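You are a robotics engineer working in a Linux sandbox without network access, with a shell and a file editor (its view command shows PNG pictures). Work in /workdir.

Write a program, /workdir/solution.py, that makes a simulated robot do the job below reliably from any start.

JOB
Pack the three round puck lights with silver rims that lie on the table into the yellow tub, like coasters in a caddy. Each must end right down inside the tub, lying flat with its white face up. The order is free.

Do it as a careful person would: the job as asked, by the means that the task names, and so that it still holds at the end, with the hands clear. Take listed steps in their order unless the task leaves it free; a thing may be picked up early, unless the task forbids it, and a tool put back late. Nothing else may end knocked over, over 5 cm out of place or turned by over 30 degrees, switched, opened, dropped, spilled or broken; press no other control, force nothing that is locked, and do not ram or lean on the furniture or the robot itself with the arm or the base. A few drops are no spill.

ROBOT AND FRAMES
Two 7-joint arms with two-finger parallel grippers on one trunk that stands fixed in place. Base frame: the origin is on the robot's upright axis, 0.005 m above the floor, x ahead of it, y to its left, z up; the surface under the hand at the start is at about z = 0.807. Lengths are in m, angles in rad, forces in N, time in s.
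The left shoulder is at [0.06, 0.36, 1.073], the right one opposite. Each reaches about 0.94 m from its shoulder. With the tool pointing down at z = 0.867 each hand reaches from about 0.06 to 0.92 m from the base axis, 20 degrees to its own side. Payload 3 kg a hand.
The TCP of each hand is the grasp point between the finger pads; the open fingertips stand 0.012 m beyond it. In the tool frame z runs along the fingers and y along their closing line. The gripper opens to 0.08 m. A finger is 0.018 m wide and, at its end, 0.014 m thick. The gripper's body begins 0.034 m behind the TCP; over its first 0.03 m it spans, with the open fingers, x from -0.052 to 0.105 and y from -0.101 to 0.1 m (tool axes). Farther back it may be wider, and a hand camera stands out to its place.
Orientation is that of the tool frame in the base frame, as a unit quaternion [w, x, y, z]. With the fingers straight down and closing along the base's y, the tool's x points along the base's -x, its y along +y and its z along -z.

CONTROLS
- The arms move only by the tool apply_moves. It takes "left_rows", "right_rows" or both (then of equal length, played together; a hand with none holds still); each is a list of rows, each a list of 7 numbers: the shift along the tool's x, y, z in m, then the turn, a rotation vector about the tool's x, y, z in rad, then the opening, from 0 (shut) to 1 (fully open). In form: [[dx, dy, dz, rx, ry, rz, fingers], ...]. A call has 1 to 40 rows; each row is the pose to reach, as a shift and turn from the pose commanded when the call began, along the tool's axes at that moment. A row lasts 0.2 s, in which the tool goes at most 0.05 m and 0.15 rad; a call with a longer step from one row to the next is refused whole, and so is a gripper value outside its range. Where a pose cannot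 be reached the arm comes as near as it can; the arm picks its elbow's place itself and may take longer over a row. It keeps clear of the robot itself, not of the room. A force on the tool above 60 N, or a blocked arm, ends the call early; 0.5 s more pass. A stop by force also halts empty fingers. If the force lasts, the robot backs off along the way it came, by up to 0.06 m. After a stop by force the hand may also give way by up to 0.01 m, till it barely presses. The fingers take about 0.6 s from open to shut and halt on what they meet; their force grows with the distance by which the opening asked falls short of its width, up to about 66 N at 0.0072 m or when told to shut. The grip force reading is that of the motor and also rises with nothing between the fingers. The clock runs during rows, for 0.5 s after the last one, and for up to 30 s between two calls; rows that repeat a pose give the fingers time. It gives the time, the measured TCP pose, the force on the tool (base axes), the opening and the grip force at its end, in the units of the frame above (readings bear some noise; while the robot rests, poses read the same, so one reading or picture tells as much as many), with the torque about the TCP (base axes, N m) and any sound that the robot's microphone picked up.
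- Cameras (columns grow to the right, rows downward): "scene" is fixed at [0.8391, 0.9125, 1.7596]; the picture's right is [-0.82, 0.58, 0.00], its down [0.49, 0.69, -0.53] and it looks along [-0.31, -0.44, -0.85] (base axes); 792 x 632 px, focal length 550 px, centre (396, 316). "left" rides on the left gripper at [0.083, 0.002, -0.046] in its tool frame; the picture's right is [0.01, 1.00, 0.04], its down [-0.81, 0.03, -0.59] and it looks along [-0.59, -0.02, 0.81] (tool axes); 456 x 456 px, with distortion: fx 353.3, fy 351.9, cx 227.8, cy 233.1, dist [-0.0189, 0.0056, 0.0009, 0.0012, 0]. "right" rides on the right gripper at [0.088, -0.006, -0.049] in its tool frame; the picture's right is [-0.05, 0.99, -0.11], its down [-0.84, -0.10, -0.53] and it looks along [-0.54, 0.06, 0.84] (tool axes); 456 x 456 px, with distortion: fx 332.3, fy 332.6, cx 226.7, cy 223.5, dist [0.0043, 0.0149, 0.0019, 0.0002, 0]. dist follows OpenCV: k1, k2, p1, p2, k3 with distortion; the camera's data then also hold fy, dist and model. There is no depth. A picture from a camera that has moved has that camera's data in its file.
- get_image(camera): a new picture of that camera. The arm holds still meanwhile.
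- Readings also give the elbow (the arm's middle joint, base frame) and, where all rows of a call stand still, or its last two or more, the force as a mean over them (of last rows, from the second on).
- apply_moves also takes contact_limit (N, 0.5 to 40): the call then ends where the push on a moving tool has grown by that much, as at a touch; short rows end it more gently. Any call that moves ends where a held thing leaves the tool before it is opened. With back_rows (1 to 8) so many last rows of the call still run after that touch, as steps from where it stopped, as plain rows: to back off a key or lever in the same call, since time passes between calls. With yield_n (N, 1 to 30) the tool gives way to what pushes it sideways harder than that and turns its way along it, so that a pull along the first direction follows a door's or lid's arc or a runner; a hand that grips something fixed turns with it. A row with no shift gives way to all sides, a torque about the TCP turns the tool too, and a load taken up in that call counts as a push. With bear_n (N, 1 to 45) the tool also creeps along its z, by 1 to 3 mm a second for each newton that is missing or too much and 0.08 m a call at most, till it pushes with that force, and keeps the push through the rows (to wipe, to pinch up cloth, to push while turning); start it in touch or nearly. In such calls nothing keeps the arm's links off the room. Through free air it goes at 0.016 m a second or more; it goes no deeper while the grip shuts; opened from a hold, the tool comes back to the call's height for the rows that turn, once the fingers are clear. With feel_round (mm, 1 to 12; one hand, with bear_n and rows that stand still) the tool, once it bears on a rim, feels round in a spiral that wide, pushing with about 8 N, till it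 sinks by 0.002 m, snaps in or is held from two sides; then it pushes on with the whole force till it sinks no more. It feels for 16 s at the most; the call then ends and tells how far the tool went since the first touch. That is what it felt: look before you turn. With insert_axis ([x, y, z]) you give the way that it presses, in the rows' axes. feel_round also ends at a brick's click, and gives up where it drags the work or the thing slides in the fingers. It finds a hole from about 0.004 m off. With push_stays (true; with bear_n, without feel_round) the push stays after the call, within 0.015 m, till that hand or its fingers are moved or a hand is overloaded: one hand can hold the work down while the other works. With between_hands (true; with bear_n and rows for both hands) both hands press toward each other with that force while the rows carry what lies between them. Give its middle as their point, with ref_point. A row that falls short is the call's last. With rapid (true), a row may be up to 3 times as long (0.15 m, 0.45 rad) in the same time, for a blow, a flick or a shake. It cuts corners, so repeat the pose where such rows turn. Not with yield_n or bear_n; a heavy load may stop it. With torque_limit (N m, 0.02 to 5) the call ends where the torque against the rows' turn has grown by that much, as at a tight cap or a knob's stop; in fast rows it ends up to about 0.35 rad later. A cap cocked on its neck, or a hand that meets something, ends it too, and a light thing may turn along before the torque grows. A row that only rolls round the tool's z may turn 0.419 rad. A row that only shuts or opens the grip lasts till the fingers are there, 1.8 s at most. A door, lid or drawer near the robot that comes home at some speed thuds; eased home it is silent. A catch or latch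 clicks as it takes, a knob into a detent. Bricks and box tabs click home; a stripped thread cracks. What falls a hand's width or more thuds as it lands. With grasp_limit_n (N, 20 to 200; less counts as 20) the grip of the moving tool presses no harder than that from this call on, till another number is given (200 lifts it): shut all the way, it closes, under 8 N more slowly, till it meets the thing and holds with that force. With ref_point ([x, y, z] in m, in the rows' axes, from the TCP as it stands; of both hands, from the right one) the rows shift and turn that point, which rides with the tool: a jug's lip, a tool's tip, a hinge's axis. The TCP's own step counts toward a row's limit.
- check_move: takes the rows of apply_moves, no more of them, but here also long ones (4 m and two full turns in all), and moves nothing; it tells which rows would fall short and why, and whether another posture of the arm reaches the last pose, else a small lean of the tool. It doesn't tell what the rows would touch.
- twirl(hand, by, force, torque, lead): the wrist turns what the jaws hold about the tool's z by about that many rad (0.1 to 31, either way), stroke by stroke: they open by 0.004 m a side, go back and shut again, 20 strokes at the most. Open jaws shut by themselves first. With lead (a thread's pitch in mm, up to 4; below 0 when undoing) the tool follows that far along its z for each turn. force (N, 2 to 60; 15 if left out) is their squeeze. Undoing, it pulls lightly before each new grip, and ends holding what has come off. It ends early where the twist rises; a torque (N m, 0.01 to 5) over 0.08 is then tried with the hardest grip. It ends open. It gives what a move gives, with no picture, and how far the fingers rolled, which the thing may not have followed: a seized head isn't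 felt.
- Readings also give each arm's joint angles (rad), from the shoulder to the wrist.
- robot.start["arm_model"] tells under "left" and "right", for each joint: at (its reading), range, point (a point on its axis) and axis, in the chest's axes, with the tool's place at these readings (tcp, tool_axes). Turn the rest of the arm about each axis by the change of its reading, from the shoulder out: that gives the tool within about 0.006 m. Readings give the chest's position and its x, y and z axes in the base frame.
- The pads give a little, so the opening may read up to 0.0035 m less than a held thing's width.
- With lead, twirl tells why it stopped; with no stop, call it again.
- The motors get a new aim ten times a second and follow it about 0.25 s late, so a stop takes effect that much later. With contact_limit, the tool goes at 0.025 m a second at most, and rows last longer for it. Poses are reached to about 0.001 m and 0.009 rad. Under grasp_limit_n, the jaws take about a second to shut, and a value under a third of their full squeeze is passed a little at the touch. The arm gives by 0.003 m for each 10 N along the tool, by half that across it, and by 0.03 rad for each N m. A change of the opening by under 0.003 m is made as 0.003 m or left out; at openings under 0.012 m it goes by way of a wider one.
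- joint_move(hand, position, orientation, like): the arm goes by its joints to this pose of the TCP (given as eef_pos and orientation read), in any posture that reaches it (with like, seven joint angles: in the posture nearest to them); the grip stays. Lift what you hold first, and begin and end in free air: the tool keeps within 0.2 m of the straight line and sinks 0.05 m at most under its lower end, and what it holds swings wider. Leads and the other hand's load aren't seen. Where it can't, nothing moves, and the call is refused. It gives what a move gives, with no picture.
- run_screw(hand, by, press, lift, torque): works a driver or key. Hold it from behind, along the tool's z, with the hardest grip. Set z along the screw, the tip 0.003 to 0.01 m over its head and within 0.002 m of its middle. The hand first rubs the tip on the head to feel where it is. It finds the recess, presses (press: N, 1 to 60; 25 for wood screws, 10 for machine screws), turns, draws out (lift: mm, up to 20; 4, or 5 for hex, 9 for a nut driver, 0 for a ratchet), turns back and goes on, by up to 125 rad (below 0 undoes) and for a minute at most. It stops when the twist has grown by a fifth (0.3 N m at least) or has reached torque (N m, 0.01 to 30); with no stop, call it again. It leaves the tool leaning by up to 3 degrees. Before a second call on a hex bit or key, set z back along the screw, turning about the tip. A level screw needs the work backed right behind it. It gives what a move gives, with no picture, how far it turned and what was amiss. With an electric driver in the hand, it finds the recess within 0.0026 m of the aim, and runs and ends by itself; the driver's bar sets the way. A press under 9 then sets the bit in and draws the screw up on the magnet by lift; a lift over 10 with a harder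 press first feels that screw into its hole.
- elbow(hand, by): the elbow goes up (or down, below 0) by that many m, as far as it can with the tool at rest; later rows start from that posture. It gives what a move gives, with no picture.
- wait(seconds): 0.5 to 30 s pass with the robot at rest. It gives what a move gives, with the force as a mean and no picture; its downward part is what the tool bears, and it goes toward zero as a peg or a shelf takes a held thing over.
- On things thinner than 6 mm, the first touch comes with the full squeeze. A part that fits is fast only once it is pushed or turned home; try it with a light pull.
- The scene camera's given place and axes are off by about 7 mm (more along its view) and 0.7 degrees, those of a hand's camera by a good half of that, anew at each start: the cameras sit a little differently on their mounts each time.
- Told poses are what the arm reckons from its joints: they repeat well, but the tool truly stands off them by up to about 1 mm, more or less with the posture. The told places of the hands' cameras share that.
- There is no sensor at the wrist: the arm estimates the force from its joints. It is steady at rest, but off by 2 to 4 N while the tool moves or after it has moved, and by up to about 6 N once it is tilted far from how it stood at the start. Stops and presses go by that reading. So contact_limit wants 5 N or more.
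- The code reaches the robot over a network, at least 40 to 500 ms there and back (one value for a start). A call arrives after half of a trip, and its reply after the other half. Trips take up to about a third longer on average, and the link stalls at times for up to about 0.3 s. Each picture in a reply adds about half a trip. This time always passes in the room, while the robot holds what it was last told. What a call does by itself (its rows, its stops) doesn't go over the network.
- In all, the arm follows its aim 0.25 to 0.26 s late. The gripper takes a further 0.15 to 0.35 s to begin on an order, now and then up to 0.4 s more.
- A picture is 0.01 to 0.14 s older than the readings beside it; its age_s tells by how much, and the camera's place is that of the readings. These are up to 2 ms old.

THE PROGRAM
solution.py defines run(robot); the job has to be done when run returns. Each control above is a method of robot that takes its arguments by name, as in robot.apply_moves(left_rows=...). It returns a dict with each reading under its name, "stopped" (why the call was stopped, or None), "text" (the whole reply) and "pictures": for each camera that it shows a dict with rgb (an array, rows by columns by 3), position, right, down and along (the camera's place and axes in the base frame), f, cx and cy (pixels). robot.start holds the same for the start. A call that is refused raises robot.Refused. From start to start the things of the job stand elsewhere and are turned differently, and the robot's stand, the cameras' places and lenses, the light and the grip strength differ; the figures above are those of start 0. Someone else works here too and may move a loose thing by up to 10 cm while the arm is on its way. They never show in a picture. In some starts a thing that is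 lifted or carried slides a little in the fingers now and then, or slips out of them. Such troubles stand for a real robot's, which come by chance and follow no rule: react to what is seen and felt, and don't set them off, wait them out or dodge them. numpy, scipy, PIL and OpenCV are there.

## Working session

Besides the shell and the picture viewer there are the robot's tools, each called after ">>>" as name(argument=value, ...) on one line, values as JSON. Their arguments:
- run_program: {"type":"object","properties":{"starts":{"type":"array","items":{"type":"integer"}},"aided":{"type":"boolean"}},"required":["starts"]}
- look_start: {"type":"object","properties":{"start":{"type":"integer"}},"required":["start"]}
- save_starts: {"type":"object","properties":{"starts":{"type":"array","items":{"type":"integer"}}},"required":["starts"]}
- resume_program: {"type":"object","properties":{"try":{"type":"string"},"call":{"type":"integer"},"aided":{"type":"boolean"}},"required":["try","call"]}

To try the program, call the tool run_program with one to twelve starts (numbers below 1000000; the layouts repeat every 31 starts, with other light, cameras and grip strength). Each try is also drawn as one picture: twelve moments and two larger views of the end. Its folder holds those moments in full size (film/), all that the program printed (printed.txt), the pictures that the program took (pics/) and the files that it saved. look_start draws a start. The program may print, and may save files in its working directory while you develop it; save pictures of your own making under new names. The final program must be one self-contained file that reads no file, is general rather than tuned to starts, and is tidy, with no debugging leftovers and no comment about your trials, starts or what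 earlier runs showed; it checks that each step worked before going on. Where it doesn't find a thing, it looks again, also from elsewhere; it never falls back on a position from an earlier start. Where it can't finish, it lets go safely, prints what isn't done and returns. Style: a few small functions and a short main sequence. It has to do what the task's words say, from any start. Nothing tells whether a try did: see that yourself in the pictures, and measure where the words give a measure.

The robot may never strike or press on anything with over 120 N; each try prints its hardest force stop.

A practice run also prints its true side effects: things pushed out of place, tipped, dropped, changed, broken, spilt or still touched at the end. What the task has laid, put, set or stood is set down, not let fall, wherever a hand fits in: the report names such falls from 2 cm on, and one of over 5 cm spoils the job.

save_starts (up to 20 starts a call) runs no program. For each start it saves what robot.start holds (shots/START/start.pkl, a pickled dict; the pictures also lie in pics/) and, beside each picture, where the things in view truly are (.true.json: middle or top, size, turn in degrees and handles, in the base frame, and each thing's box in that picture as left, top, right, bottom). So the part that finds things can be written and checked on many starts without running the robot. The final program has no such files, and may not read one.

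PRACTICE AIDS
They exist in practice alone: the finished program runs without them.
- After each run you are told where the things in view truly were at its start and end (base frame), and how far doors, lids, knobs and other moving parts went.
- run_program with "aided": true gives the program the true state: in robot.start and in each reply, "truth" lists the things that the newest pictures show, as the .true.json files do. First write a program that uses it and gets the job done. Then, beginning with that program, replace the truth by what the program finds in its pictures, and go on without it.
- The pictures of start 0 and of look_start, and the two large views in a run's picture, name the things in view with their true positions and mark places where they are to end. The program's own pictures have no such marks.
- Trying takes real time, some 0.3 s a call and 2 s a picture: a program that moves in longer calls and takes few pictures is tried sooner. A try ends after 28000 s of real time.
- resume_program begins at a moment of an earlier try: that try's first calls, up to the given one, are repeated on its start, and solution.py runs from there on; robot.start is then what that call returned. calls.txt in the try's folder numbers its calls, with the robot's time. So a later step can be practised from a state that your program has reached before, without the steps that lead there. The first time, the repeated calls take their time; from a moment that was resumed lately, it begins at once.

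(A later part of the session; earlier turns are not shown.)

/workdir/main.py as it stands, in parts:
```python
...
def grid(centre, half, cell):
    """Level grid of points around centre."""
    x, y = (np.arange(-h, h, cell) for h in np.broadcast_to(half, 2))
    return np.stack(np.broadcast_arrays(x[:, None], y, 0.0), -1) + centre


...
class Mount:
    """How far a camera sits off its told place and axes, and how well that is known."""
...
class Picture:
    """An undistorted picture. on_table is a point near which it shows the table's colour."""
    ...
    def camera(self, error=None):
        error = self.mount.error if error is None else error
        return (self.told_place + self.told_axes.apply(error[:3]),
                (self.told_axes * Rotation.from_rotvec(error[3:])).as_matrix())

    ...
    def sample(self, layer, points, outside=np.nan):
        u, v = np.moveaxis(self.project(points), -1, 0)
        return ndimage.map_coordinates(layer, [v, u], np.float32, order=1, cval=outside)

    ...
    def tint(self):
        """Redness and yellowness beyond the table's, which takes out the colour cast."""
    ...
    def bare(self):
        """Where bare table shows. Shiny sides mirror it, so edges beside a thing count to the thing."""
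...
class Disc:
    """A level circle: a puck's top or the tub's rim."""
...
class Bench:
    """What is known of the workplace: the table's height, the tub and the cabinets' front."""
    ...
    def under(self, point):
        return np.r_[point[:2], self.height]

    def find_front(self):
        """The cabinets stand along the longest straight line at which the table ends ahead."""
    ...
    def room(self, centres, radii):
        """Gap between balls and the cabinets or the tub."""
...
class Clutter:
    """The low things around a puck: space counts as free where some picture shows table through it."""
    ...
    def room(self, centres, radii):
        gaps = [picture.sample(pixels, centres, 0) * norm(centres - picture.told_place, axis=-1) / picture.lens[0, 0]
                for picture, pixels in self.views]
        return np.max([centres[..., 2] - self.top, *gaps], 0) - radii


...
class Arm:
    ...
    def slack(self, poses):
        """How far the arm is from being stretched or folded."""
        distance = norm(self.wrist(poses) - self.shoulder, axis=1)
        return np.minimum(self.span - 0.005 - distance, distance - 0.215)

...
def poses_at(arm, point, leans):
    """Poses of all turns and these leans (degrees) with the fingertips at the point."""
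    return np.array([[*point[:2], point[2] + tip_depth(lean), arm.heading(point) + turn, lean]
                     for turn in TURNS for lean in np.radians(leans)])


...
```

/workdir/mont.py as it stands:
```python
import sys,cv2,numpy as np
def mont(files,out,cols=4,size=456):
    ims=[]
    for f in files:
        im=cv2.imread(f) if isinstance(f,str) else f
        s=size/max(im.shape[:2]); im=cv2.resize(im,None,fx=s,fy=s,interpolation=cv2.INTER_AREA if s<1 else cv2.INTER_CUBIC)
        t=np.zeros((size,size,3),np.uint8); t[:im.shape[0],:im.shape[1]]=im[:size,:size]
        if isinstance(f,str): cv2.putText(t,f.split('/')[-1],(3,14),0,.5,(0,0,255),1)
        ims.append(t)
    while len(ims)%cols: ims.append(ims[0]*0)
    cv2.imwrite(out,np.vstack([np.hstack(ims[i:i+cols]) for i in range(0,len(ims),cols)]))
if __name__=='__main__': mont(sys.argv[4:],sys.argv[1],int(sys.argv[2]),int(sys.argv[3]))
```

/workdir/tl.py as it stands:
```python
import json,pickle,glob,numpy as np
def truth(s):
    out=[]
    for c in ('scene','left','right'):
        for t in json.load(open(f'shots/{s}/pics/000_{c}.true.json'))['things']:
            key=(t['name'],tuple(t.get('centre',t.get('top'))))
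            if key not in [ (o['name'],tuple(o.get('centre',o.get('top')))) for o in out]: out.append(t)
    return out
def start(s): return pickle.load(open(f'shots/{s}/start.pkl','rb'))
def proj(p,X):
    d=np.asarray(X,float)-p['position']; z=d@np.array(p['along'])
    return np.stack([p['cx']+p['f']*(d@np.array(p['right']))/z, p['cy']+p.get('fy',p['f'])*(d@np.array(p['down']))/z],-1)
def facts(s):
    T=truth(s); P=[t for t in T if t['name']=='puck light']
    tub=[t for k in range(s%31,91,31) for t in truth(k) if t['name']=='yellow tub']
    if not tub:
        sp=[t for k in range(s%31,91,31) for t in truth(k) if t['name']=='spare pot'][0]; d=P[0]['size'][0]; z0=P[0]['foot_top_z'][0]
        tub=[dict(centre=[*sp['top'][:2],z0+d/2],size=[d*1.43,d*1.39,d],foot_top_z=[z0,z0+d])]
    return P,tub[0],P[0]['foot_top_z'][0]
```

```bash
cd /workdir && for s in 2 19; do echo == $s; grep -v '^      #' runs/008_start$s/printed.txt | cut -c1-230 | head -70; done
```

```text
== 2
  > spot #6-6 ('tub', array([0.3869, 0.4132, 0.9904]), np.float64(0.0544), 0.73) | P[0.419,0.11,0.936] P[0.431,0.592,0.936] P[0.463,0.843,0.936] T[0.378,0.423,0.965]
  > spot #9-9 ('tub', array([0.3906, 0.4252, 0.9904]), np.float64(0.0531), 0.73) | P[0.419,0.11,0.936] P[0.431,0.592,0.936] P[0.463,0.843,0.936] T[0.378,0.423,0.965]
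  > triangulate #9-9 ('tub', array([0.3789, 0.4223, 1.0091]), np.float64(0.0506), 'cost 1.3', array([ 0.0037, -0.0004, -0.0002,  0.0005,  0.0051,  0.0001])) | P[0.419,0.11,0.936] P[0.431,0.592,0.936] P[0.463,0.843,0.936] T[0.378,0
  > spot #12-12 ('tub', array([0.3769, 0.4219, 1.0091]), np.float64(0.0498), 0.7) | P[0.419,0.11,0.936] P[0.431,0.592,0.936] P[0.463,0.843,0.936] T[0.378,0.423,0.965]
  > spot #15-15 ('tub', array([0.3782, 0.4224, 1.0091]), np.float64(0.0495), 0.77) | P[0.419,0.11,0.936] P[0.431,0.592,0.936] P[0.463,0.843,0.936] T[0.378,0.423,0.965]
  > spot #18-18 ('tub', array([0.3806, 0.4247, 1.0091]), np.float64(0.049), 0.88) | P[0.419,0.11,0.936] P[0.431,0.592,0.936] P[0.463,0.843,0.936] T[0.378,0.423,0.965]
  > spot #21-21 ('tub', array([0.3812, 0.423 , 1.0091]), np.float64(0.0496), 0.97) | P[0.419,0.11,0.936] P[0.431,0.592,0.936] P[0.463,0.843,0.936] T[0.378,0.423,0.965]
  > triangulate #21-21 ('tub', array([0.3785, 0.423 , 1.0015]), np.float64(0.0516), 'cost 1.9', array([ 0.0041, -0.0046, -0.0014,  0.002 ,  0.0046,  0.    ])) | P[0.419,0.11,0.936] P[0.431,0.592,0.936] P[0.463,0.843,0.936] T[0.378
  > spot #25-25 ('puck', array([0.464 , 0.845 , 0.9403]), np.float64(0.0365), 0.99) | P[0.419,0.11,0.936] P[0.431,0.592,0.936] P[0.463,0.843,0.936] T[0.378,0.423,0.965]
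  > spot #28-28 ('puck', array([0.4645, 0.8435, 0.9403]), np.float64(0.0359), 0.98) | P[0.419,0.11,0.936] P[0.431,0.592,0.936] P[0.463,0.843,0.936] T[0.378,0.423,0.965]
  > spot #31-31 ('puck', array([0.4628, 0.8444, 0.9403]), np.float64(0.0356), 0.99) | P[0.419,0.11,0.936] P[0.431,0.592,0.936] P[0.463,0.843,0.936]
  > spot #34-34 ('puck', array([0.4639, 0.8439, 0.9403]), np.float64(0.0355), 0.99) | P[0.419,0.11,0.936] P[0.431,0.592,0.936] P[0.463,0.843,0.936]
  > triangulate #34-34 ('puck', array([0.4629, 0.8431, 0.9409]), np.float64(0.0356), 'cost 1.1', array([ 0.0044, -0.0055, -0.0016,  0.0021,  0.002 ,  0.0007])) | P[0.419,0.11,0.936] P[0.431,0.592,0.936] P[0.463,0.843,0.936]
  > hover #34-36 ('left', array([0.4629, 0.8431, 0.9421]), array([80., 10.]), 'cost 2.21', 'front', (array([ 0.9976, -0.0698,  0.    ]), np.float64(0.7600000000000005))) | P[0.419,0.11,0.936] P[0.431,0.592,0.936] P[0.463,0.843,0.9
  > spot #37-37 ('puck', array([0.463 , 0.8436, 0.9409]), np.float64(0.0355), 1.0) | P[0.419,0.11,0.936] P[0.431,0.592,0.936] P[0.463,0.843,0.936]
  > spot #39-39 ('puck', array([0.4627, 0.8442, 0.9409]), np.float64(0.0356), 0.99) | P[0.419,0.11,0.936] P[0.431,0.592,0.936] P[0.463,0.843,0.936] T[0.378,0.423,0.965]
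  > pick #34-44 (None, 'table 0.9292') | P[0.419,0.11,0.936] P[0.431,0.592,0.936] P[0.462,0.843,1.036] T[0.378,0.423,0.965]
  ! put_in_tub #44-46 stopped in row 8 (left hand): the held thing left the tool; the commanded pose is now the measured one | P[0.419,0.11,0.936] P[0.431,0.592,0.936] P[0.43,0.687,0.936] T[0.378,0.423,0.965]
Setback: stopped in row 8 (left hand): the held thing left the tool; the commanded pose is now the measured one
  > spot #52-52 ('puck', array([0.43  , 0.5921, 0.9412]), np.float64(0.0363), 1.0) | P[0.419,0.11,0.936] P[0.431,0.592,0.936] P[0.43,0.687,0.936] T[0.378,0.423,0.965]
  > spot #55-55 ('puck', array([0.4309, 0.5922, 0.9412]), np.float64(0.0356), 0.98) | P[0.419,0.11,0.936] P[0.431,0.592,0.936] P[0.43,0.687,0.936] T[0.378,0.423,0.965]
  > spot #58-58 ('puck', array([0.431 , 0.5917, 0.9412]), np.float64(0.0354), 0.99) | P[0.419,0.11,0.936] P[0.431,0.592,0.936] P[0.43,0.687,0.936] T[0.378,0.423,0.965]
  > spot #61-61 ('puck', array([0.431 , 0.5919, 0.9412]), np.float64(0.0354), 1.0) | P[0.419,0.11,0.936] P[0.431,0.592,0.936] P[0.43,0.687,0.936] T[0.378,0.423,0.965]
  > triangulate #61-61 ('puck', array([0.4311, 0.5921, 0.9405]), np.float64(0.0357), 'cost 1.6', array([ 0.0049, -0.0057, -0.0012,  0.0015, -0.0002,  0.0003])) | P[0.419,0.11,0.936] P[0.431,0.592,0.936] P[0.43,0.687,0.936] T[0.378
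  > hover #61-63 ('left', array([0.4311, 0.5921, 0.9417]), array([62.,  0.]), 'cost 2.86', 'front', (array([ 0.9976, -0.0698,  0.    ]), np.float64(0.7600000000000005))) | P[0.419,0.11,0.936] P[0.431,0.592,0.936] P[0.43,0.687,0.93
  > spot #64-64 ('puck', array([0.4308, 0.5922, 0.9405]), np.float64(0.0355), 1.0) | P[0.419,0.11,0.936] P[0.431,0.592,0.936] P[0.43,0.687,0.936] T[0.378,0.423,0.965]
  > spot #66-66 ('puck', array([0.4306, 0.5921, 0.9405]), np.float64(0.0353), 1.0) | P[0.419,0.11,0.936] P[0.431,0.592,0.936] P[0.43,0.687,0.936] T[0.378,0.423,0.965]
  > pick #61-71 (None, 'table 0.9291') | P[0.419,0.11,0.936] P[0.43,0.593,1.038] P[0.43,0.687,0.936] T[0.378,0.423,0.965]
  > spot #74-74 ('tub', array([0.3778, 0.4221, 1.0015]), np.float64(0.0498), 0.64) | P[0.419,0.11,0.936] P[0.378,0.423,1.077]/1 P[0.43,0.687,0.936] T[0.378,0.423,0.965]
  > put_in_tub #71-80 (None, 'table 0.9291') | P[0.419,0.11,0.936] P[0.377,0.422,0.94] P[0.43,0.687,0.936] T[0.379,0.42,0.965]
  > spot #91-91 ('puck', array([0.4188, 0.1103, 0.9411]), np.float64(0.036), 0.92) | P[0.419,0.11,0.936] P[0.377,0.422,0.94] P[0.43,0.687,0.936] T[0.379,0.42,0.965]
  > spot #94-94 ('puck', array([0.4187, 0.1103, 0.9411]), np.float64(0.0357), 1.0) | P[0.419,0.11,0.936] P[0.377,0.422,0.94] P[0.43,0.687,0.936] T[0.379,0.42,0.965]
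  > spot #97-97 ('puck', array([0.4186, 0.1103, 0.9411]), np.float64(0.0354), 1.0) | P[0.419,0.11,0.936] P[0.377,0.422,0.94] P[0.43,0.687,0.936] T[0.379,0.42,0.965]
  > spot #100-100 ('puck', array([0.4181, 0.1103, 0.9411]), np.float64(0.0352), 1.0) | P[0.419,0.11,0.936] P[0.377,0.422,0.94] P[0.43,0.687,0.936] T[0.379,0.42,0.965]
  > triangulate #100-100 ('puck', array([0.4184, 0.1103, 0.9417]), np.float64(0.0354), 'cost 1.2', array([ 0.0049, -0.0056, -0.0019,  0.0006, -0.0008,  0.0018])) | P[0.419,0.11,0.936] P[0.377,0.422,0.94] P[0.43,0.687,0.936] T[0.37
  ! draw_out #100-100 a puck lies where the hand cannot get at it | P[0.419,0.11,0.936] P[0.377,0.422,0.94] P[0.43,0.687,0.936] T[0.379,0.42,0.965]
Setback: a puck lies where the hand cannot get at it
  > spot #106-106 ('puck', array([0.4184, 0.1115, 0.9411]), np.float64(0.0367), 0.99) | P[0.419,0.11,0.936] P[0.377,0.422,0.94] P[0.43,0.687,0.936] T[0.379,0.42,0.965]
  > spot #109-109 ('puck', array([0.4174, 0.1112, 0.9411]), np.float64(0.0364), 0.99) | P[0.419,0.11,0.936] P[0.377,0.422,0.94] P[0.43,0.687,0.936] T[0.379,0.42,0.965]
  > spot #112-112 ('puck', array([0.4184, 0.1109, 0.9411]), np.float64(0.0368), 0.99) | P[0.419,0.11,0.936] P[0.377,0.422,0.94] P[0.43,0.687,0.936]
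  > spot #115-115 ('puck', array([0.4184, 0.1108, 0.9411]), np.float64(0.0366), 1.0) | P[0.419,0.11,0.936] P[0.377,0.422,0.94] P[0.43,0.687,0.936] T[0.379,0.42,0.965]
  > triangulate #115-115 ('puck', array([0.4189, 0.1115, 0.9403]), np.float64(0.0368), 'cost 1.7', array([ 0.0049, -0.0058, -0.0019,  0.0008, -0.0009,  0.0067])) | P[0.419,0.11,0.936] P[0.377,0.422,0.94] P[0.43,0.687,0.936] T[0.37
  ! draw_out #115-115 a puck lies where the hand cannot get at it | P[0.419,0.11,0.936] P[0.377,0.422,0.94] P[0.43,0.687,0.936] T[0.379,0.42,0.965]
Setback: a puck lies where the hand cannot get at it
Setback: the left hand finds no clear pose
Setback: the left hand finds no clear pose
  > spot #125-125 ('puck', array([0.4172, 0.1104, 0.9411]), np.float64(0.0366), 1.0) | P[0.419,0.11,0.936] P[0.377,0.422,0.94] P[0.43,0.687,0.936]
  > spot #128-128 ('puck', array([0.4171, 0.1105, 0.9411]), np.float64(0.0367), 0.99) | P[0.419,0.11,0.936] P[0.377,0.422,0.94] P[0.43,0.687,0.936] T[0.379,0.42,0.965]
  > spot #131-131 ('puck', array([0.4181, 0.111 , 0.9411]), np.float64(0.0366), 1.0) | P[0.419,0.11,0.936] P[0.377,0.422,0.94] P[0.43,0.687,0.936] T[0.379,0.42,0.965]
  > spot #134-134 ('puck', array([0.4179, 0.1111, 0.9411]), np.float64(0.0366), 1.0) | P[0.419,0.11,0.936] P[0.377,0.422,0.94] P[0.43,0.687,0.936] T[0.379,0.42,0.965]
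  > triangulate #134-134 ('puck', array([0.4171, 0.1102, 0.9426]), np.float64(0.0363), 'cost 1.0', array([ 0.0045, -0.0059, -0.0037, -0.002 , -0.0004,  0.006 ])) | P[0.419,0.11,0.936] P[0.377,0.422,0.94] P[0.43,0.687,0.936] T[0.37
  ! draw_out #134-134 a puck lies where the hand cannot get at it | P[0.419,0.11,0.936] P[0.377,0.422,0.94] P[0.43,0.687,0.936] T[0.379,0.42,0.965]
Setback: a puck lies where the hand cannot get at it
Setback: the left hand finds no clear pose
cpu 8
                                                                                                                                                                                                                                      
== 19
  > spot #6-6 ('tub', array([0.4136, 0.4059, 1.021 ]), np.float64(0.0573), 0.75) | P[0.349,0.016,0.956] P[0.279,0.66,0.956] P[0.492,0.863,0.956] T[0.41,0.409,0.987]
  > spot #9-9 ('tub', array([0.4141, 0.41  , 1.021 ]), np.float64(0.0561), 0.72) | P[0.349,0.016,0.956] P[0.279,0.66,0.956] P[0.492,0.863,0.956] T[0.41,0.409,0.987]
  > triangulate #9-9 ('tub', array([0.4104, 0.4086, 1.0278]), np.float64(0.0555), 'cost 0.1', array([ 0.0008,  0.    ,  0.    , -0.0001,  0.0011,  0.0001])) | P[0.349,0.016,0.956] P[0.279,0.66,0.956] P[0.492,0.863,0.956] T[0.41,0.
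  > spot #12-12 ('tub', array([0.4086, 0.4087, 1.0278]), np.float64(0.0554), 0.68) | P[0.349,0.016,0.956] P[0.279,0.66,0.956] P[0.492,0.863,0.956] T[0.41,0.409,0.987]
  > spot #15-15 ('tub', array([0.4113, 0.4078, 1.0278]), np.float64(0.0562), 0.79) | P[0.349,0.016,0.956] P[0.279,0.66,0.956] P[0.492,0.863,0.956] T[0.41,0.409,0.987]
  > spot #18-18 ('tub', array([0.4088, 0.4078, 1.0278]), np.float64(0.0552), 0.81) | P[0.349,0.016,0.956] P[0.279,0.66,0.956] P[0.492,0.863,0.956] T[0.41,0.409,0.987]
  > spot #21-21 ('tub', array([0.4099, 0.4089, 1.0278]), np.float64(0.0556), 1.0) | P[0.349,0.016,0.956] P[0.279,0.66,0.956] P[0.492,0.863,0.956] T[0.41,0.409,0.987]
  > triangulate #21-21 ('tub', array([0.41  , 0.4075, 1.0269]), np.float64(0.0558), 'cost 1.7', array([-0.0005, -0.0011,  0.0022, -0.0015,  0.002 , -0.0008])) | P[0.349,0.016,0.956] P[0.279,0.66,0.956] P[0.492,0.863,0.956] T[0.41,
  > spot #25-25 ('puck', array([0.3531, 0.0103, 0.9597]), np.float64(0.0402), 1.0) | P[0.349,0.016,0.956] P[0.492,0.863,0.956] T[0.41,0.409,0.987]
  > spot #28-28 ('puck', array([0.348 , 0.0111, 0.9597]), np.float64(0.0399), 0.99) | P[0.349,0.016,0.956] P[0.492,0.863,0.956] T[0.41,0.409,0.987]
  > spot #31-31 ('puck', array([0.3492, 0.0152, 0.9597]), np.float64(0.0392), 1.0) | P[0.349,0.016,0.956] P[0.492,0.863,0.956] T[0.41,0.409,0.987]
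  > spot #34-34 ('puck', array([0.3491, 0.0144, 0.9597]), np.float64(0.0392), 1.0) | P[0.349,0.016,0.956] P[0.492,0.863,0.956] T[0.41,0.409,0.987]
  > triangulate #34-34 ('puck', array([0.348 , 0.0151, 0.9652]), np.float64(0.0384), 'cost 3.2', array([-0.0004, -0.0003,  0.0038,  0.0021, -0.0009, -0.0013])) | P[0.349,0.016,0.956] P[0.492,0.863,0.956] T[0.41,0.409,0.987]
  ! draw_out #34-34 a puck lies where the hand cannot get at it | P[0.349,0.016,0.956] P[0.492,0.863,0.956] T[0.41,0.409,0.987]
Setback: a puck lies where the hand cannot get at it
  > spot #40-40 ('puck', array([0.3568, 0.0168, 0.9597]), np.float64(0.0402), 0.99) | P[0.349,0.016,0.956] P[0.279,0.66,0.956] P[0.492,0.863,0.956]
  > spot #43-43 ('puck', array([0.3586, 0.0206, 0.9597]), np.float64(0.0406), 0.98) | P[0.349,0.016,0.956] P[0.279,0.66,0.956] P[0.492,0.863,0.956]
  > spot #46-46 ('puck', array([0.3524, 0.0167, 0.9597]), np.float64(0.0396), 0.99) | P[0.349,0.016,0.956] P[0.279,0.66,0.956] P[0.492,0.863,0.956]
  > spot #49-49 ('puck', array([0.3544, 0.0178, 0.9597]), np.float64(0.04), 1.0) | P[0.349,0.016,0.956] P[0.279,0.66,0.956] P[0.492,0.863,0.956]
  > triangulate #49-49 ('puck', array([0.3468, 0.0134, 0.9653]), np.float64(0.0387), 'cost 1.0', array([-0.0002, -0.0005,  0.0049,  0.0033, -0.0017,  0.0001])) | P[0.349,0.016,0.956] P[0.279,0.66,0.956] P[0.492,0.863,0.956]
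  ! draw_out #49-49 a puck lies where the hand cannot get at it | P[0.349,0.016,0.956] P[0.279,0.66,0.956] P[0.492,0.863,0.956]
Setback: a puck lies where the hand cannot get at it
  > spot #55-55 ('puck', array([0.3556, 0.0164, 0.9597]), np.float64(0.0401), 0.99) | P[0.349,0.016,0.956] P[0.279,0.66,0.956] P[0.492,0.863,0.956]
  > spot #58-58 ('puck', array([0.3581, 0.0199, 0.9597]), np.float64(0.0405), 0.99) | P[0.349,0.016,0.956] P[0.279,0.66,0.956] P[0.492,0.863,0.956]
  > spot #61-61 ('puck', array([0.3522, 0.0169, 0.9597]), np.float64(0.0393), 0.94) | P[0.349,0.016,0.956] P[0.279,0.66,0.956] P[0.492,0.863,0.956]
  > spot #64-64 ('puck', array([0.354 , 0.0179, 0.9597]), np.float64(0.0398), 1.0) | P[0.349,0.016,0.956] P[0.279,0.66,0.956] P[0.492,0.863,0.956]
  > triangulate #64-64 ('puck', array([0.3466, 0.0133, 0.9657]), np.float64(0.0384), 'cost 0.8', array([-0.0001, -0.0004,  0.0049,  0.0032, -0.0018, -0.0017])) | P[0.349,0.016,0.956] P[0.279,0.66,0.956] P[0.492,0.863,0.956]
  ! draw_out #64-64 a puck lies where the hand cannot get at it | P[0.349,0.016,0.956] P[0.279,0.66,0.956] P[0.492,0.863,0.956]
Setback: a puck lies where the hand cannot get at it
  > spot #70-70 ('puck', array([0.3561, 0.0163, 0.9597]), np.float64(0.0402), 1.0) | P[0.349,0.016,0.956] P[0.279,0.66,0.956] P[0.492,0.863,0.956]
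  > spot #73-73 ('puck', array([0.3571, 0.0197, 0.9597]), np.float64(0.0401), 0.99) | P[0.349,0.016,0.956] P[0.279,0.66,0.956] P[0.492,0.863,0.956]
  > spot #76-76 ('puck', array([0.3529, 0.0166, 0.9597]), np.float64(0.0394), 1.0) | P[0.349,0.016,0.956] P[0.279,0.66,0.956] P[0.492,0.863,0.956]
  > spot #79-79 ('puck', array([0.3543, 0.0177, 0.9597]), np.float64(0.0396), 0.98) | P[0.349,0.016,0.956] P[0.279,0.66,0.956] P[0.492,0.863,0.956]
  > triangulate #79-79 ('puck', array([0.3474, 0.0135, 0.965 ]), np.float64(0.0385), 'cost 1.4', array([-0.0003, -0.0003,  0.0044,  0.0035, -0.0015, -0.0003])) | P[0.349,0.016,0.956] P[0.279,0.66,0.956] P[0.492,0.863,0.956]
  ! draw_out #79-79 a puck lies where the hand cannot get at it | P[0.349,0.016,0.956] P[0.279,0.66,0.956] P[0.492,0.863,0.956]
Setback: a puck lies where the hand cannot get at it
  > spot #85-85 ('puck', array([0.3557, 0.0167, 0.9597]), np.float64(0.04), 1.0) | P[0.349,0.016,0.956] P[0.279,0.66,0.956] P[0.492,0.863,0.956]
  > spot #88-88 ('puck', array([0.3583, 0.0205, 0.9597]), np.float64(0.0405), 0.99) | P[0.349,0.016,0.956] P[0.279,0.66,0.956] P[0.492,0.863,0.956]
  > spot #91-91 ('puck', array([0.3522, 0.0165, 0.9597]), np.float64(0.0396), 0.97) | P[0.349,0.016,0.956] P[0.279,0.66,0.956] P[0.492,0.863,0.956]
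  > spot #94-94 ('puck', array([0.3536, 0.0174, 0.9597]), np.float64(0.0397), 0.98) | P[0.349,0.016,0.956] P[0.279,0.66,0.956] P[0.492,0.863,0.956]
  > triangulate #94-94 ('puck', array([0.3467, 0.0135, 0.9652]), np.float64(0.0386), 'cost 1.3', array([-0.0001, -0.0005,  0.0051,  0.0038, -0.0019,  0.0005])) | P[0.349,0.016,0.956] P[0.279,0.66,0.956] P[0.492,0.863,0.956]
  ! draw_out #94-94 a puck lies where the hand cannot get at it | P[0.349,0.016,0.956] P[0.279,0.66,0.956] P[0.492,0.863,0.956]
Setback: a puck lies where the hand cannot get at it
  > spot #100-100 ('puck', array([0.3553, 0.0166, 0.9597]), np.float64(0.0399), 0.97) | P[0.349,0.016,0.956] P[0.279,0.66,0.956] P[0.492,0.863,0.956]
  > spot #103-103 ('puck', array([0.3577, 0.0202, 0.9597]), np.float64(0.0403), 0.99) | P[0.349,0.016,0.956] P[0.279,0.66,0.956] P[0.492,0.863,0.956]
  > spot #106-106 ('puck', array([0.3522, 0.0167, 0.9597]), np.float64(0.0392), 1.0) | P[0.349,0.016,0.956] P[0.279,0.66,0.956] P[0.492,0.863,0.956]
  > spot #109-109 ('puck', array([0.3537, 0.0176, 0.9597]), np.float64(0.0396), 0.99) | P[0.349,0.016,0.956] P[0.279,0.66,0.956] P[0.492,0.863,0.956]
  > triangulate #109-109 ('puck', array([0.3469, 0.0137, 0.9652]), np.float64(0.0384), 'cost 0.3', array([-0.0001, -0.0006,  0.0053,  0.0037, -0.002 ,  0.0007])) | P[0.349,0.016,0.956] P[0.279,0.66,0.956] P[0.492,0.863,0.956]
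  ! draw_out #109-109 a puck lies where the hand cannot get at it | P[0.349,0.016,0.956] P[0.279,0.66,0.956] P[0.492,0.863,0.956]
Setback: a puck lies where the hand cannot get at it
  > spot #115-115 ('puck', array([0.3559, 0.0164, 0.9597]), np.float64(0.04), 1.0) | P[0.349,0.016,0.956] P[0.279,0.66,0.956] P[0.492,0.863,0.956]
  > spot #118-118 ('puck', array([0.3575, 0.02  , 0.9597]), np.float64(0.0403), 1.0) | P[0.349,0.016,0.956] P[0.279,0.66,0.956] P[0.492,0.863,0.956]
  > spot #121-121 ('puck', array([0.3523, 0.0168, 0.9597]), np.float64(0.0394), 0.93) | P[0.349,0.016,0.956] P[0.279,0.66,0.956] P[0.492,0.863,0.956]
  > spot #124-124 ('puck', array([0.3536, 0.0173, 0.9597]), np.float64(0.0395), 0.99) | P[0.349,0.016,0.956] P[0.279,0.66,0.956] P[0.492,0.863,0.956]
  > triangulate #124-124 ('puck', array([0.3468, 0.0134, 0.9652]), np.float64(0.0385), 'cost 0.3', array([-0.0001, -0.0005,  0.0054,  0.0042, -0.0021,  0.0009])) | P[0.349,0.016,0.956] P[0.279,0.66,0.956] P[0.492,0.863,0.956]
  ! draw_out #124-124 a puck lies where the hand cannot get at it | P[0.349,0.016,0.956] P[0.279,0.66,0.956] P[0.492,0.863,0.956]
Setback: a puck lies where the hand cannot get at it
  > spot #130-130 ('puck', array([0.3556, 0.0165, 0.9597]), np.float64(0.04), 0.99) | P[0.349,0.016,0.956] P[0.279,0.66,0.956] P[0.492,0.863,0.956]
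  > spot #133-133 ('puck', array([0.3569, 0.0195, 0.9597]), np.float64(0.0401), 0.99) | P[0.349,0.016,0.956] P[0.279,0.66,0.956] P[0.492,0.863,0.956]
  > spot #136-136 ('puck', array([0.3519, 0.0164, 0.9597]), np.float64(0.0393), 0.92) | P[0.349,0.016,0.956] P[0.279,0.66,0.956] P[0.492,0.863,0.956]
  > spot #139-139 ('puck', array([0.3536, 0.0174, 0.9597]), np.float64(0.0396), 0.99) | P[0.349,0.016,0.956] P[0.279,0.66,0.956] P[0.492,0.863,0.956]
  > triangulate #139-139 ('puck', array([0.347 , 0.0135, 0.9647]), np.float64(0.0384), 'cost 1.1', array([-0.    , -0.0005,  0.0056,  0.0047, -0.0022,  0.0012])) | P[0.349,0.016,0.956] P[0.279,0.66,0.956] P[0.492,0.863,0.956]
  ! draw_out #139-139 a puck lies where the hand cannot get at it | P[0.349,0.016,0.956] P[0.279,0.66,0.956] P[0.492,0.863,0.956]
Setback: a puck lies where the hand cannot get at it
cpu 12
                                                                                                                                                                                                                                      
```

```bash
cd /workdir && ls runs/008_start19 | head -30; cat > rp.py <<'E'
import pickle,glob,cv2,numpy as np, main as M, tl
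def load(run,n,mount=None,on=None):
    f=glob.glob(f'runs/{run}/p{n:03d}_*.pkl')[0]; d=pickle.load(open(f,'rb')); D=dict(d['data']); D['rgb']=cv2.imdecode(D['rgb'],1)
    if on is None:
        a=np.array(D['along']); p=np.array(D['position']); z=tl.facts(int(run.split('start')[1])%31)[2]; on=p+a*(z-p[2])/a[2]
    P=M.Picture(D,mount or M.Mount(),on); P.data=D; P.info=d; P.bgr=D['rgb'][...,::-1].copy(); return P
def overlay(P):
    im=P.bgr.copy(); m=~P.bare; im[m]=(im[m]*0.5+[128,0,128]).clip(0,255); return im
class FakeRobot:
    def __init__(s,n): s.start=tl.start(n)
E
python3 - <<'E'
import sys; sys.path.insert(0,'/workdir')
from rp import *; from mont import mont
ims=[]
for run,ns,on in (('008_start19',(25,28,31,34),(0.349,0.016,0.949)),('008_start2',(91,94,97,100),(0.419,0.11,0.93))):
    for n in ns: ims.append(overlay(load(run,n,on=on)))
mont(ims,'v/a.png',4,400)
E
```

```text
calls.txt
film
film.png
p003_scene.pkl
p006_left.pkl
p009_left.pkl
p012_left.pkl
p015_left.pkl
p018_left.pkl
p021_left.pkl
p022_scene.pkl
p025_left.pkl
p028_left.pkl
p031_left.pkl
p034_left.pkl
p037_scene.pkl
p040_left.pkl
p043_left.pkl
p046_left.pkl
p049_left.pkl
p052_scene.pkl
p055_left.pkl
p058_left.pkl
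p061_left.pkl
p064_left.pkl
p067_scene.pkl
p070_left.pkl
p073_left.pkl
p076_left.pkl
p079_left.pkl
```

View /workdir/v/a.png

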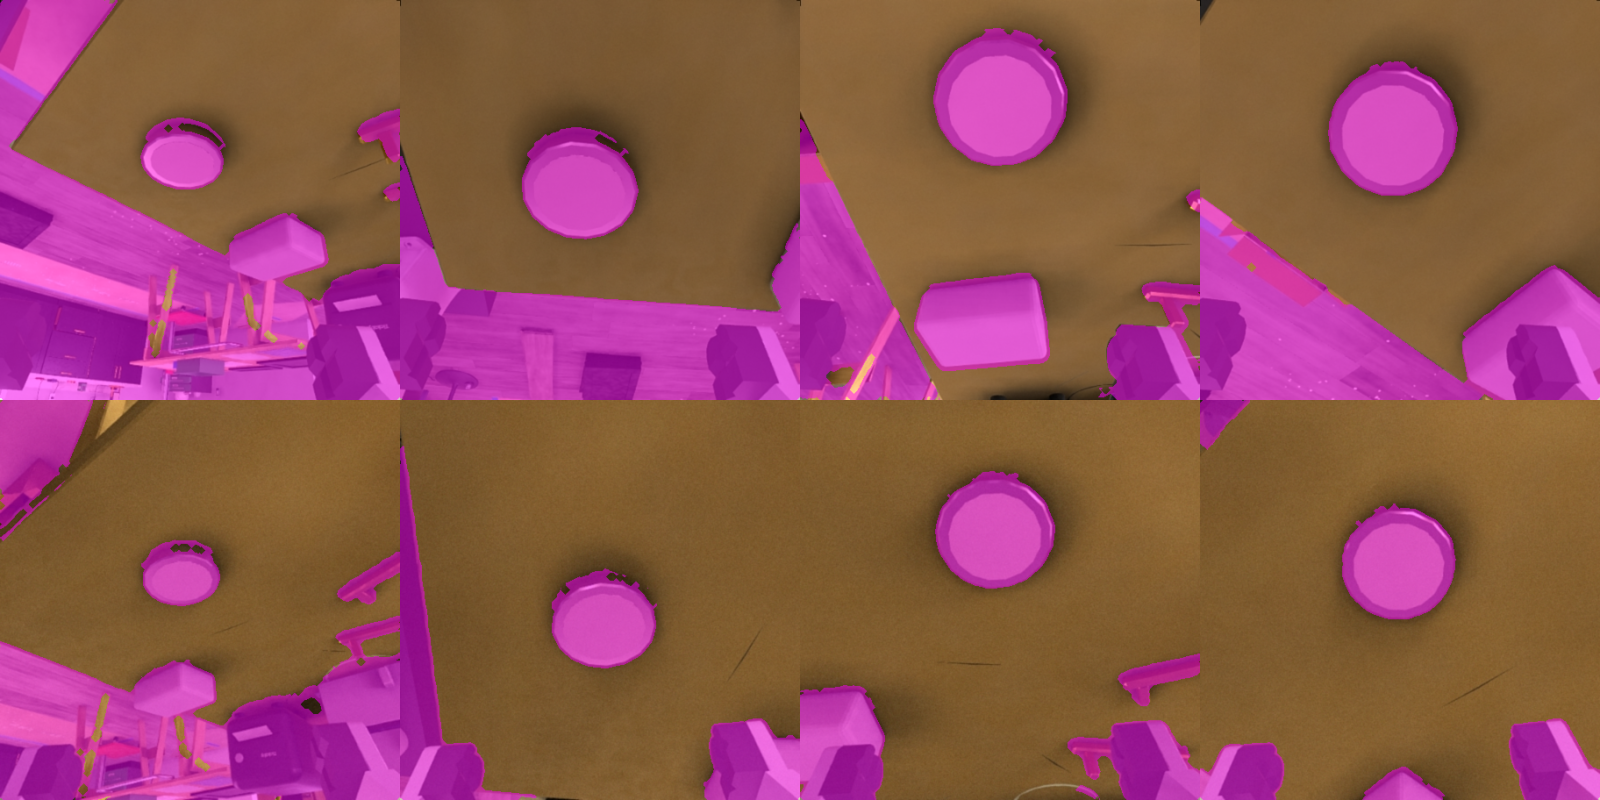

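```bash
cd /workdir && python3 - <<'E'
import sys; sys.path.insert(0,'/workdir')
from rp import *; from mont import mont
np.set_printoptions(precision=4,suppress=True,linewidth=200)
run='008_start19'
R=FakeRobot(19)
b=M.Bench(0.9477); arm=M.Arm(R,'left',b)
b.tub=M.Disc(np.array([0.41,0.4075,1.0269]),0.0558)
b.pictures=[M.Picture(R.start['pictures'][s],M.Mount(),(0.41,0.41,0.948)) for s in('left','right')]
b.find_front(); print(b.front)
for n in (6,9,12,15): b.pictures.append(load(run,n,on=(0.41,0.41,0.948))); b.find_front(); print(b.front)
ps=[load(run,n,on=(0.349,0.016,0.948)) for n in (25,28,31,34)]
for p in ps[:2]: b.pictures.append(p); b.find_front(); print(b.front)
puck=M.Disc(np.array([0.348,0.0151,0.9652]),0.0384)
cl=M.Clutter(b,ps,puck)
poses=M.poses_at(arm,b.under(puck.centre),(0,))
print(arm.room(poses,b)); print(arm.room(poses,cl)); print(arm.slack(poses))
spots = M.grid([0.7, 0, b.height], (0.6, 1.2), 0.005)
seen = np.max([p.sample(p.bare.astype(np.float32), spots, -1) for p in b.pictures], 0)
im=((seen+1)*127).astype(np.uint8)[::-1,::-1]
mont([cv2.cvtColor(im,8)]+[overlay(type('X',(),dict(bgr=np.asarray(R.start['pictures'][s]['rgb'])[...,::-1].copy(),bare=p.bare))) for s,p in zip(('left','right'),b.pictures)]+[overlay(p) for p in b.pictures[2:6]],'v/a.png',4,400)
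E
```

```text
(array([0.9969, 0.0785, 0.    ]), np.float64(0.7750000000000004))
(array([0.9969, 0.0785, 0.    ]), np.float64(0.7750000000000004))
(array([ 0.9986, -0.0523,  0.    ]), np.float64(0.7200000000000004))
(array([ 0.9986, -0.0523,  0.    ]), np.float64(0.7200000000000004))
(array([ 0.9986, -0.0523,  0.    ]), np.float64(0.7200000000000004))
(array([0.788 , 0.6157, 0.    ]), np.float64(0.3))
(array([0.788 , 0.6157, 0.    ]), np.float64(0.3))
[-0.1516 -0.1525 -0.1506 -0.1459 -0.1387 -0.129  -0.1296 -0.1362 -0.141  -0.1438 -0.1445 -0.143  -0.1395 -0.134  -0.1267 -0.1178 -0.1075 -0.0963 -0.0957 -0.0957 -0.0957]
[0.0015 0.0015 0.0015 0.0015 0.0015 0.0015 0.0015 0.0015 0.0015 0.0015 0.0015 0.0015 0.0015 0.0015 0.0015 0.0015 0.0015 0.0015 0.0015 0.0015 0.0015]
[0.1585 0.1585 0.1585 0.1585 0.1585 0.1585 0.1585 0.1585 0.1585 0.1585 0.1585 0.1585 0.1585 0.1585 0.1585 0.1585 0.1585 0.1585 0.1585 0.1585 0.1585]
```

View /workdir/v/a.png

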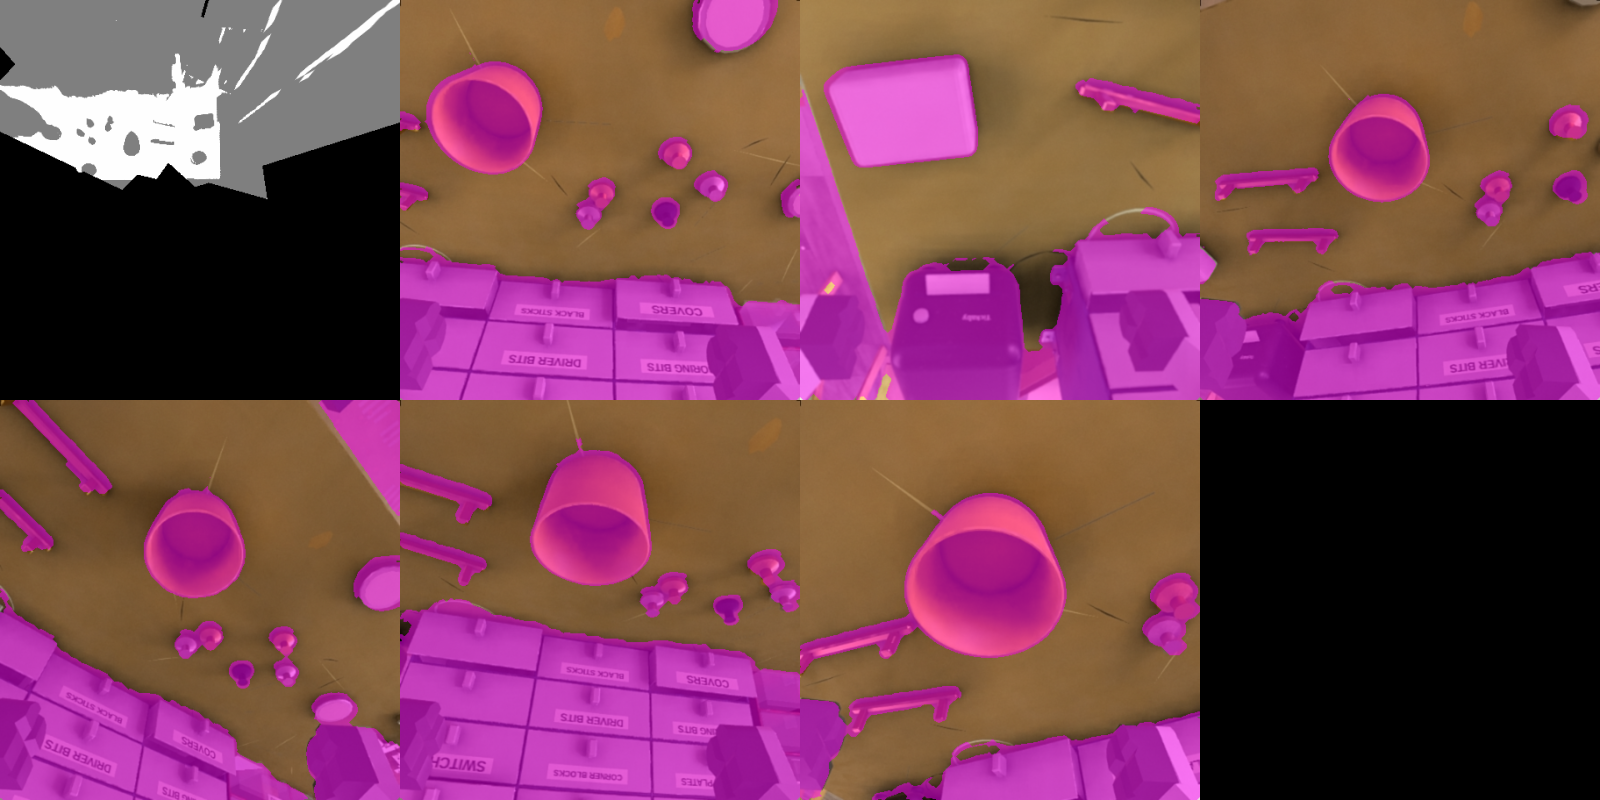

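```bash
cd /workdir && python3 - <<'E'
import tl
for t in tl.truth(0):
    if 'drawer' in t['name'] or 'cabinet' in t['name'] and 'knob' not in t['name'] or 'printer' in t['name']: print(t)
E
```

```text
{'name': 'label printer power button', 'centre': [0.753, 0.063, 0.884], 'handles': [[0.751, 0.063, 0.884]], 'moves': 'slides', 'axis': [1.0, 0.1, 0.0], 'now': -0.0, 'shut_open': [0.0, 0.002]}
{'name': 'long pulls drawer', 'centre': [0.756, 0.495, 1.052], 'handles': [[0.677, 0.487, 1.05]], 'moves': 'slides', 'axis': [-1.0, -0.1, 0.0], 'now': 0.0253, 'shut_open': [0.0, 0.132], 'box': [256, 272, 346, 377]}
{'name': 'corner blocks drawer', 'centre': [0.755, 0.494, 0.979], 'handles': [[0.676, 0.487, 0.978]], 'moves': 'slides', 'axis': [-1.0, -0.1, 0.0], 'now': 0.0258, 'shut_open': [0.0, 0.132], 'box': [341, 374, 348, 384]}
{'name': 'switches drawer', 'centre': [0.773, 0.312, 0.979], 'handles': [[0.694, 0.304, 0.978]], 'moves': 'slides', 'axis': [-1.0, -0.1, 0.0], 'now': 0.0259, 'shut_open': [0.0, 0.132], 'box': [217, 233, 264, 285]}
```

```bash
cd /workdir && cat >> tl.py <<'E'
def front(s):
    D=[t for k in range(s%31,91,31) for t in truth(k) if 'drawer' in t['name'] and t.get('handles')]
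    n=-np.mean([t['axis'] for t in D],0); n/=np.linalg.norm(n)
    H=np.array([np.array(t['handles'][0])+n*t['now'] for t in D])
    return n,float(np.mean(H@n)),H
E
cat > t_front.py <<'E'
import tl, main as M, numpy as np, cv2
from scipy import ndimage
from numpy.linalg import norm
def facing_votes(p):
    red,yellow=p.tint
    painted=ndimage.binary_opening(red<-0.55,iterations=4)
    painted=ndimage.binary_dilation(painted,iterations=6)
    gy,gx=np.gradient(cv2.GaussianBlur(p.light,(0,0),1.5))
    v,u=np.nonzero(painted&(np.hypot(gx,gy)>0.02)); gx,gy=gx[v,u],gy[v,u]
    n=np.c_[gx,gy,-gx*u-gy*v]@p.lens@p.camera()[1].T
    return np.histogram(np.degrees(np.arctan(n[:,1]/n[:,0])),np.arange(-70.25,70.5,0.5),weights=np.hypot(gx,gy))[0],painted
if __name__=='__main__':
  for s in range(0,91):
    S=tl.start(s); P,T,z0=tl.facts(s); n,d,H=tl.front(s)
    ps=[M.Picture(S['pictures'][c],M.Mount(),[*T['centre'][:2],z0]) for c in('left','right')]
    V=[facing_votes(p) for p in ps]
    v=ndimage.gaussian_filter1d(sum(x[0] for x in V).astype(float),4)
    a=-70+0.5*v.argmax(); t=np.degrees(np.arctan2(n[1],n[0]))
    print(s,'%.1f err %.1f votes %.1f'%(t,a-t,v.max()),[round(x[1].mean(),2) for x in V],end=' | ' if s%3<2 else '\n')
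E
python3 t_front.py
```

```text
0 5.7 err -0.2 votes 1.1 [np.float64(0.0), np.float64(0.01)] | 1 -38.5 err -31.5 votes 0.0 [np.float64(0.0), np.float64(0.0)] | 2 -0.6 err -69.4 votes 0.0 [np.float64(0.0), np.float64(0.0)]
3 -42.2 err 87.7 votes 0.3 [np.float64(0.0), np.float64(0.0)] | 
numpy/_core/fromnumeric.py:3860: RuntimeWarning: Mean of empty slice.
  return _methods._mean(a, axis=axis, dtype=dtype,
numpy/_core/_methods.py:144: RuntimeWarning: invalid value encountered in scalar divide
  ret = ret.dtype.type(ret / rcount)
Traceback (most recent call last):
  File "/workdir/t_front.py", line 14, in <module>
    S=tl.start(s); P,T,z0=tl.facts(s); n,d,H=tl.front(s)
                                             ~~~~~~~~^^^
  File "/workdir/tl.py", line 24, in front
    return n,float(np.mean(H@n)),H
                           ~^~
ValueError: matmul: Input operand 1 does not have enough dimensions (has 0, gufunc core with signature (n?,k),(k,m?)->(n?,m?) requires 1)
```

```bash
cd /workdir && python3 mont.py v/a.png 6 300 shots/{1,2,3,4,33,26}/pics/000_{scene,left,right}.png; python3 - <<'E'
import tl,main as M,numpy as np
S=tl.start(2);P,T,z0=tl.facts(2)
p=M.Picture(S['pictures']['left'],M.Mount(),[*T['centre'][:2],z0])
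for v in range(300,456,15): print(v,S['pictures']['left']['rgb'][v,220],p.tint[0][v,220].round(2),p.tint[1][v,220].round(2))
E
```

```text
300 [137  97  50] -0.01 -0.04
315 [132  96  49] -0.03 -0.05
330 [127  92  53] -0.03 -0.1
345 [132  95  46] -0.02 -0.03
360 [133  99  52] -0.03 -0.06
375 [120  87  44] -0.03 -0.06
390 [95 71 36] -0.05 -0.08
405 [15 11  2] -0.18 -0.39
420 [34 27 18] -0.21 -0.4
435 [34 31 18] -0.24 -0.37
450 [58 54 42] -0.26 -0.46
```

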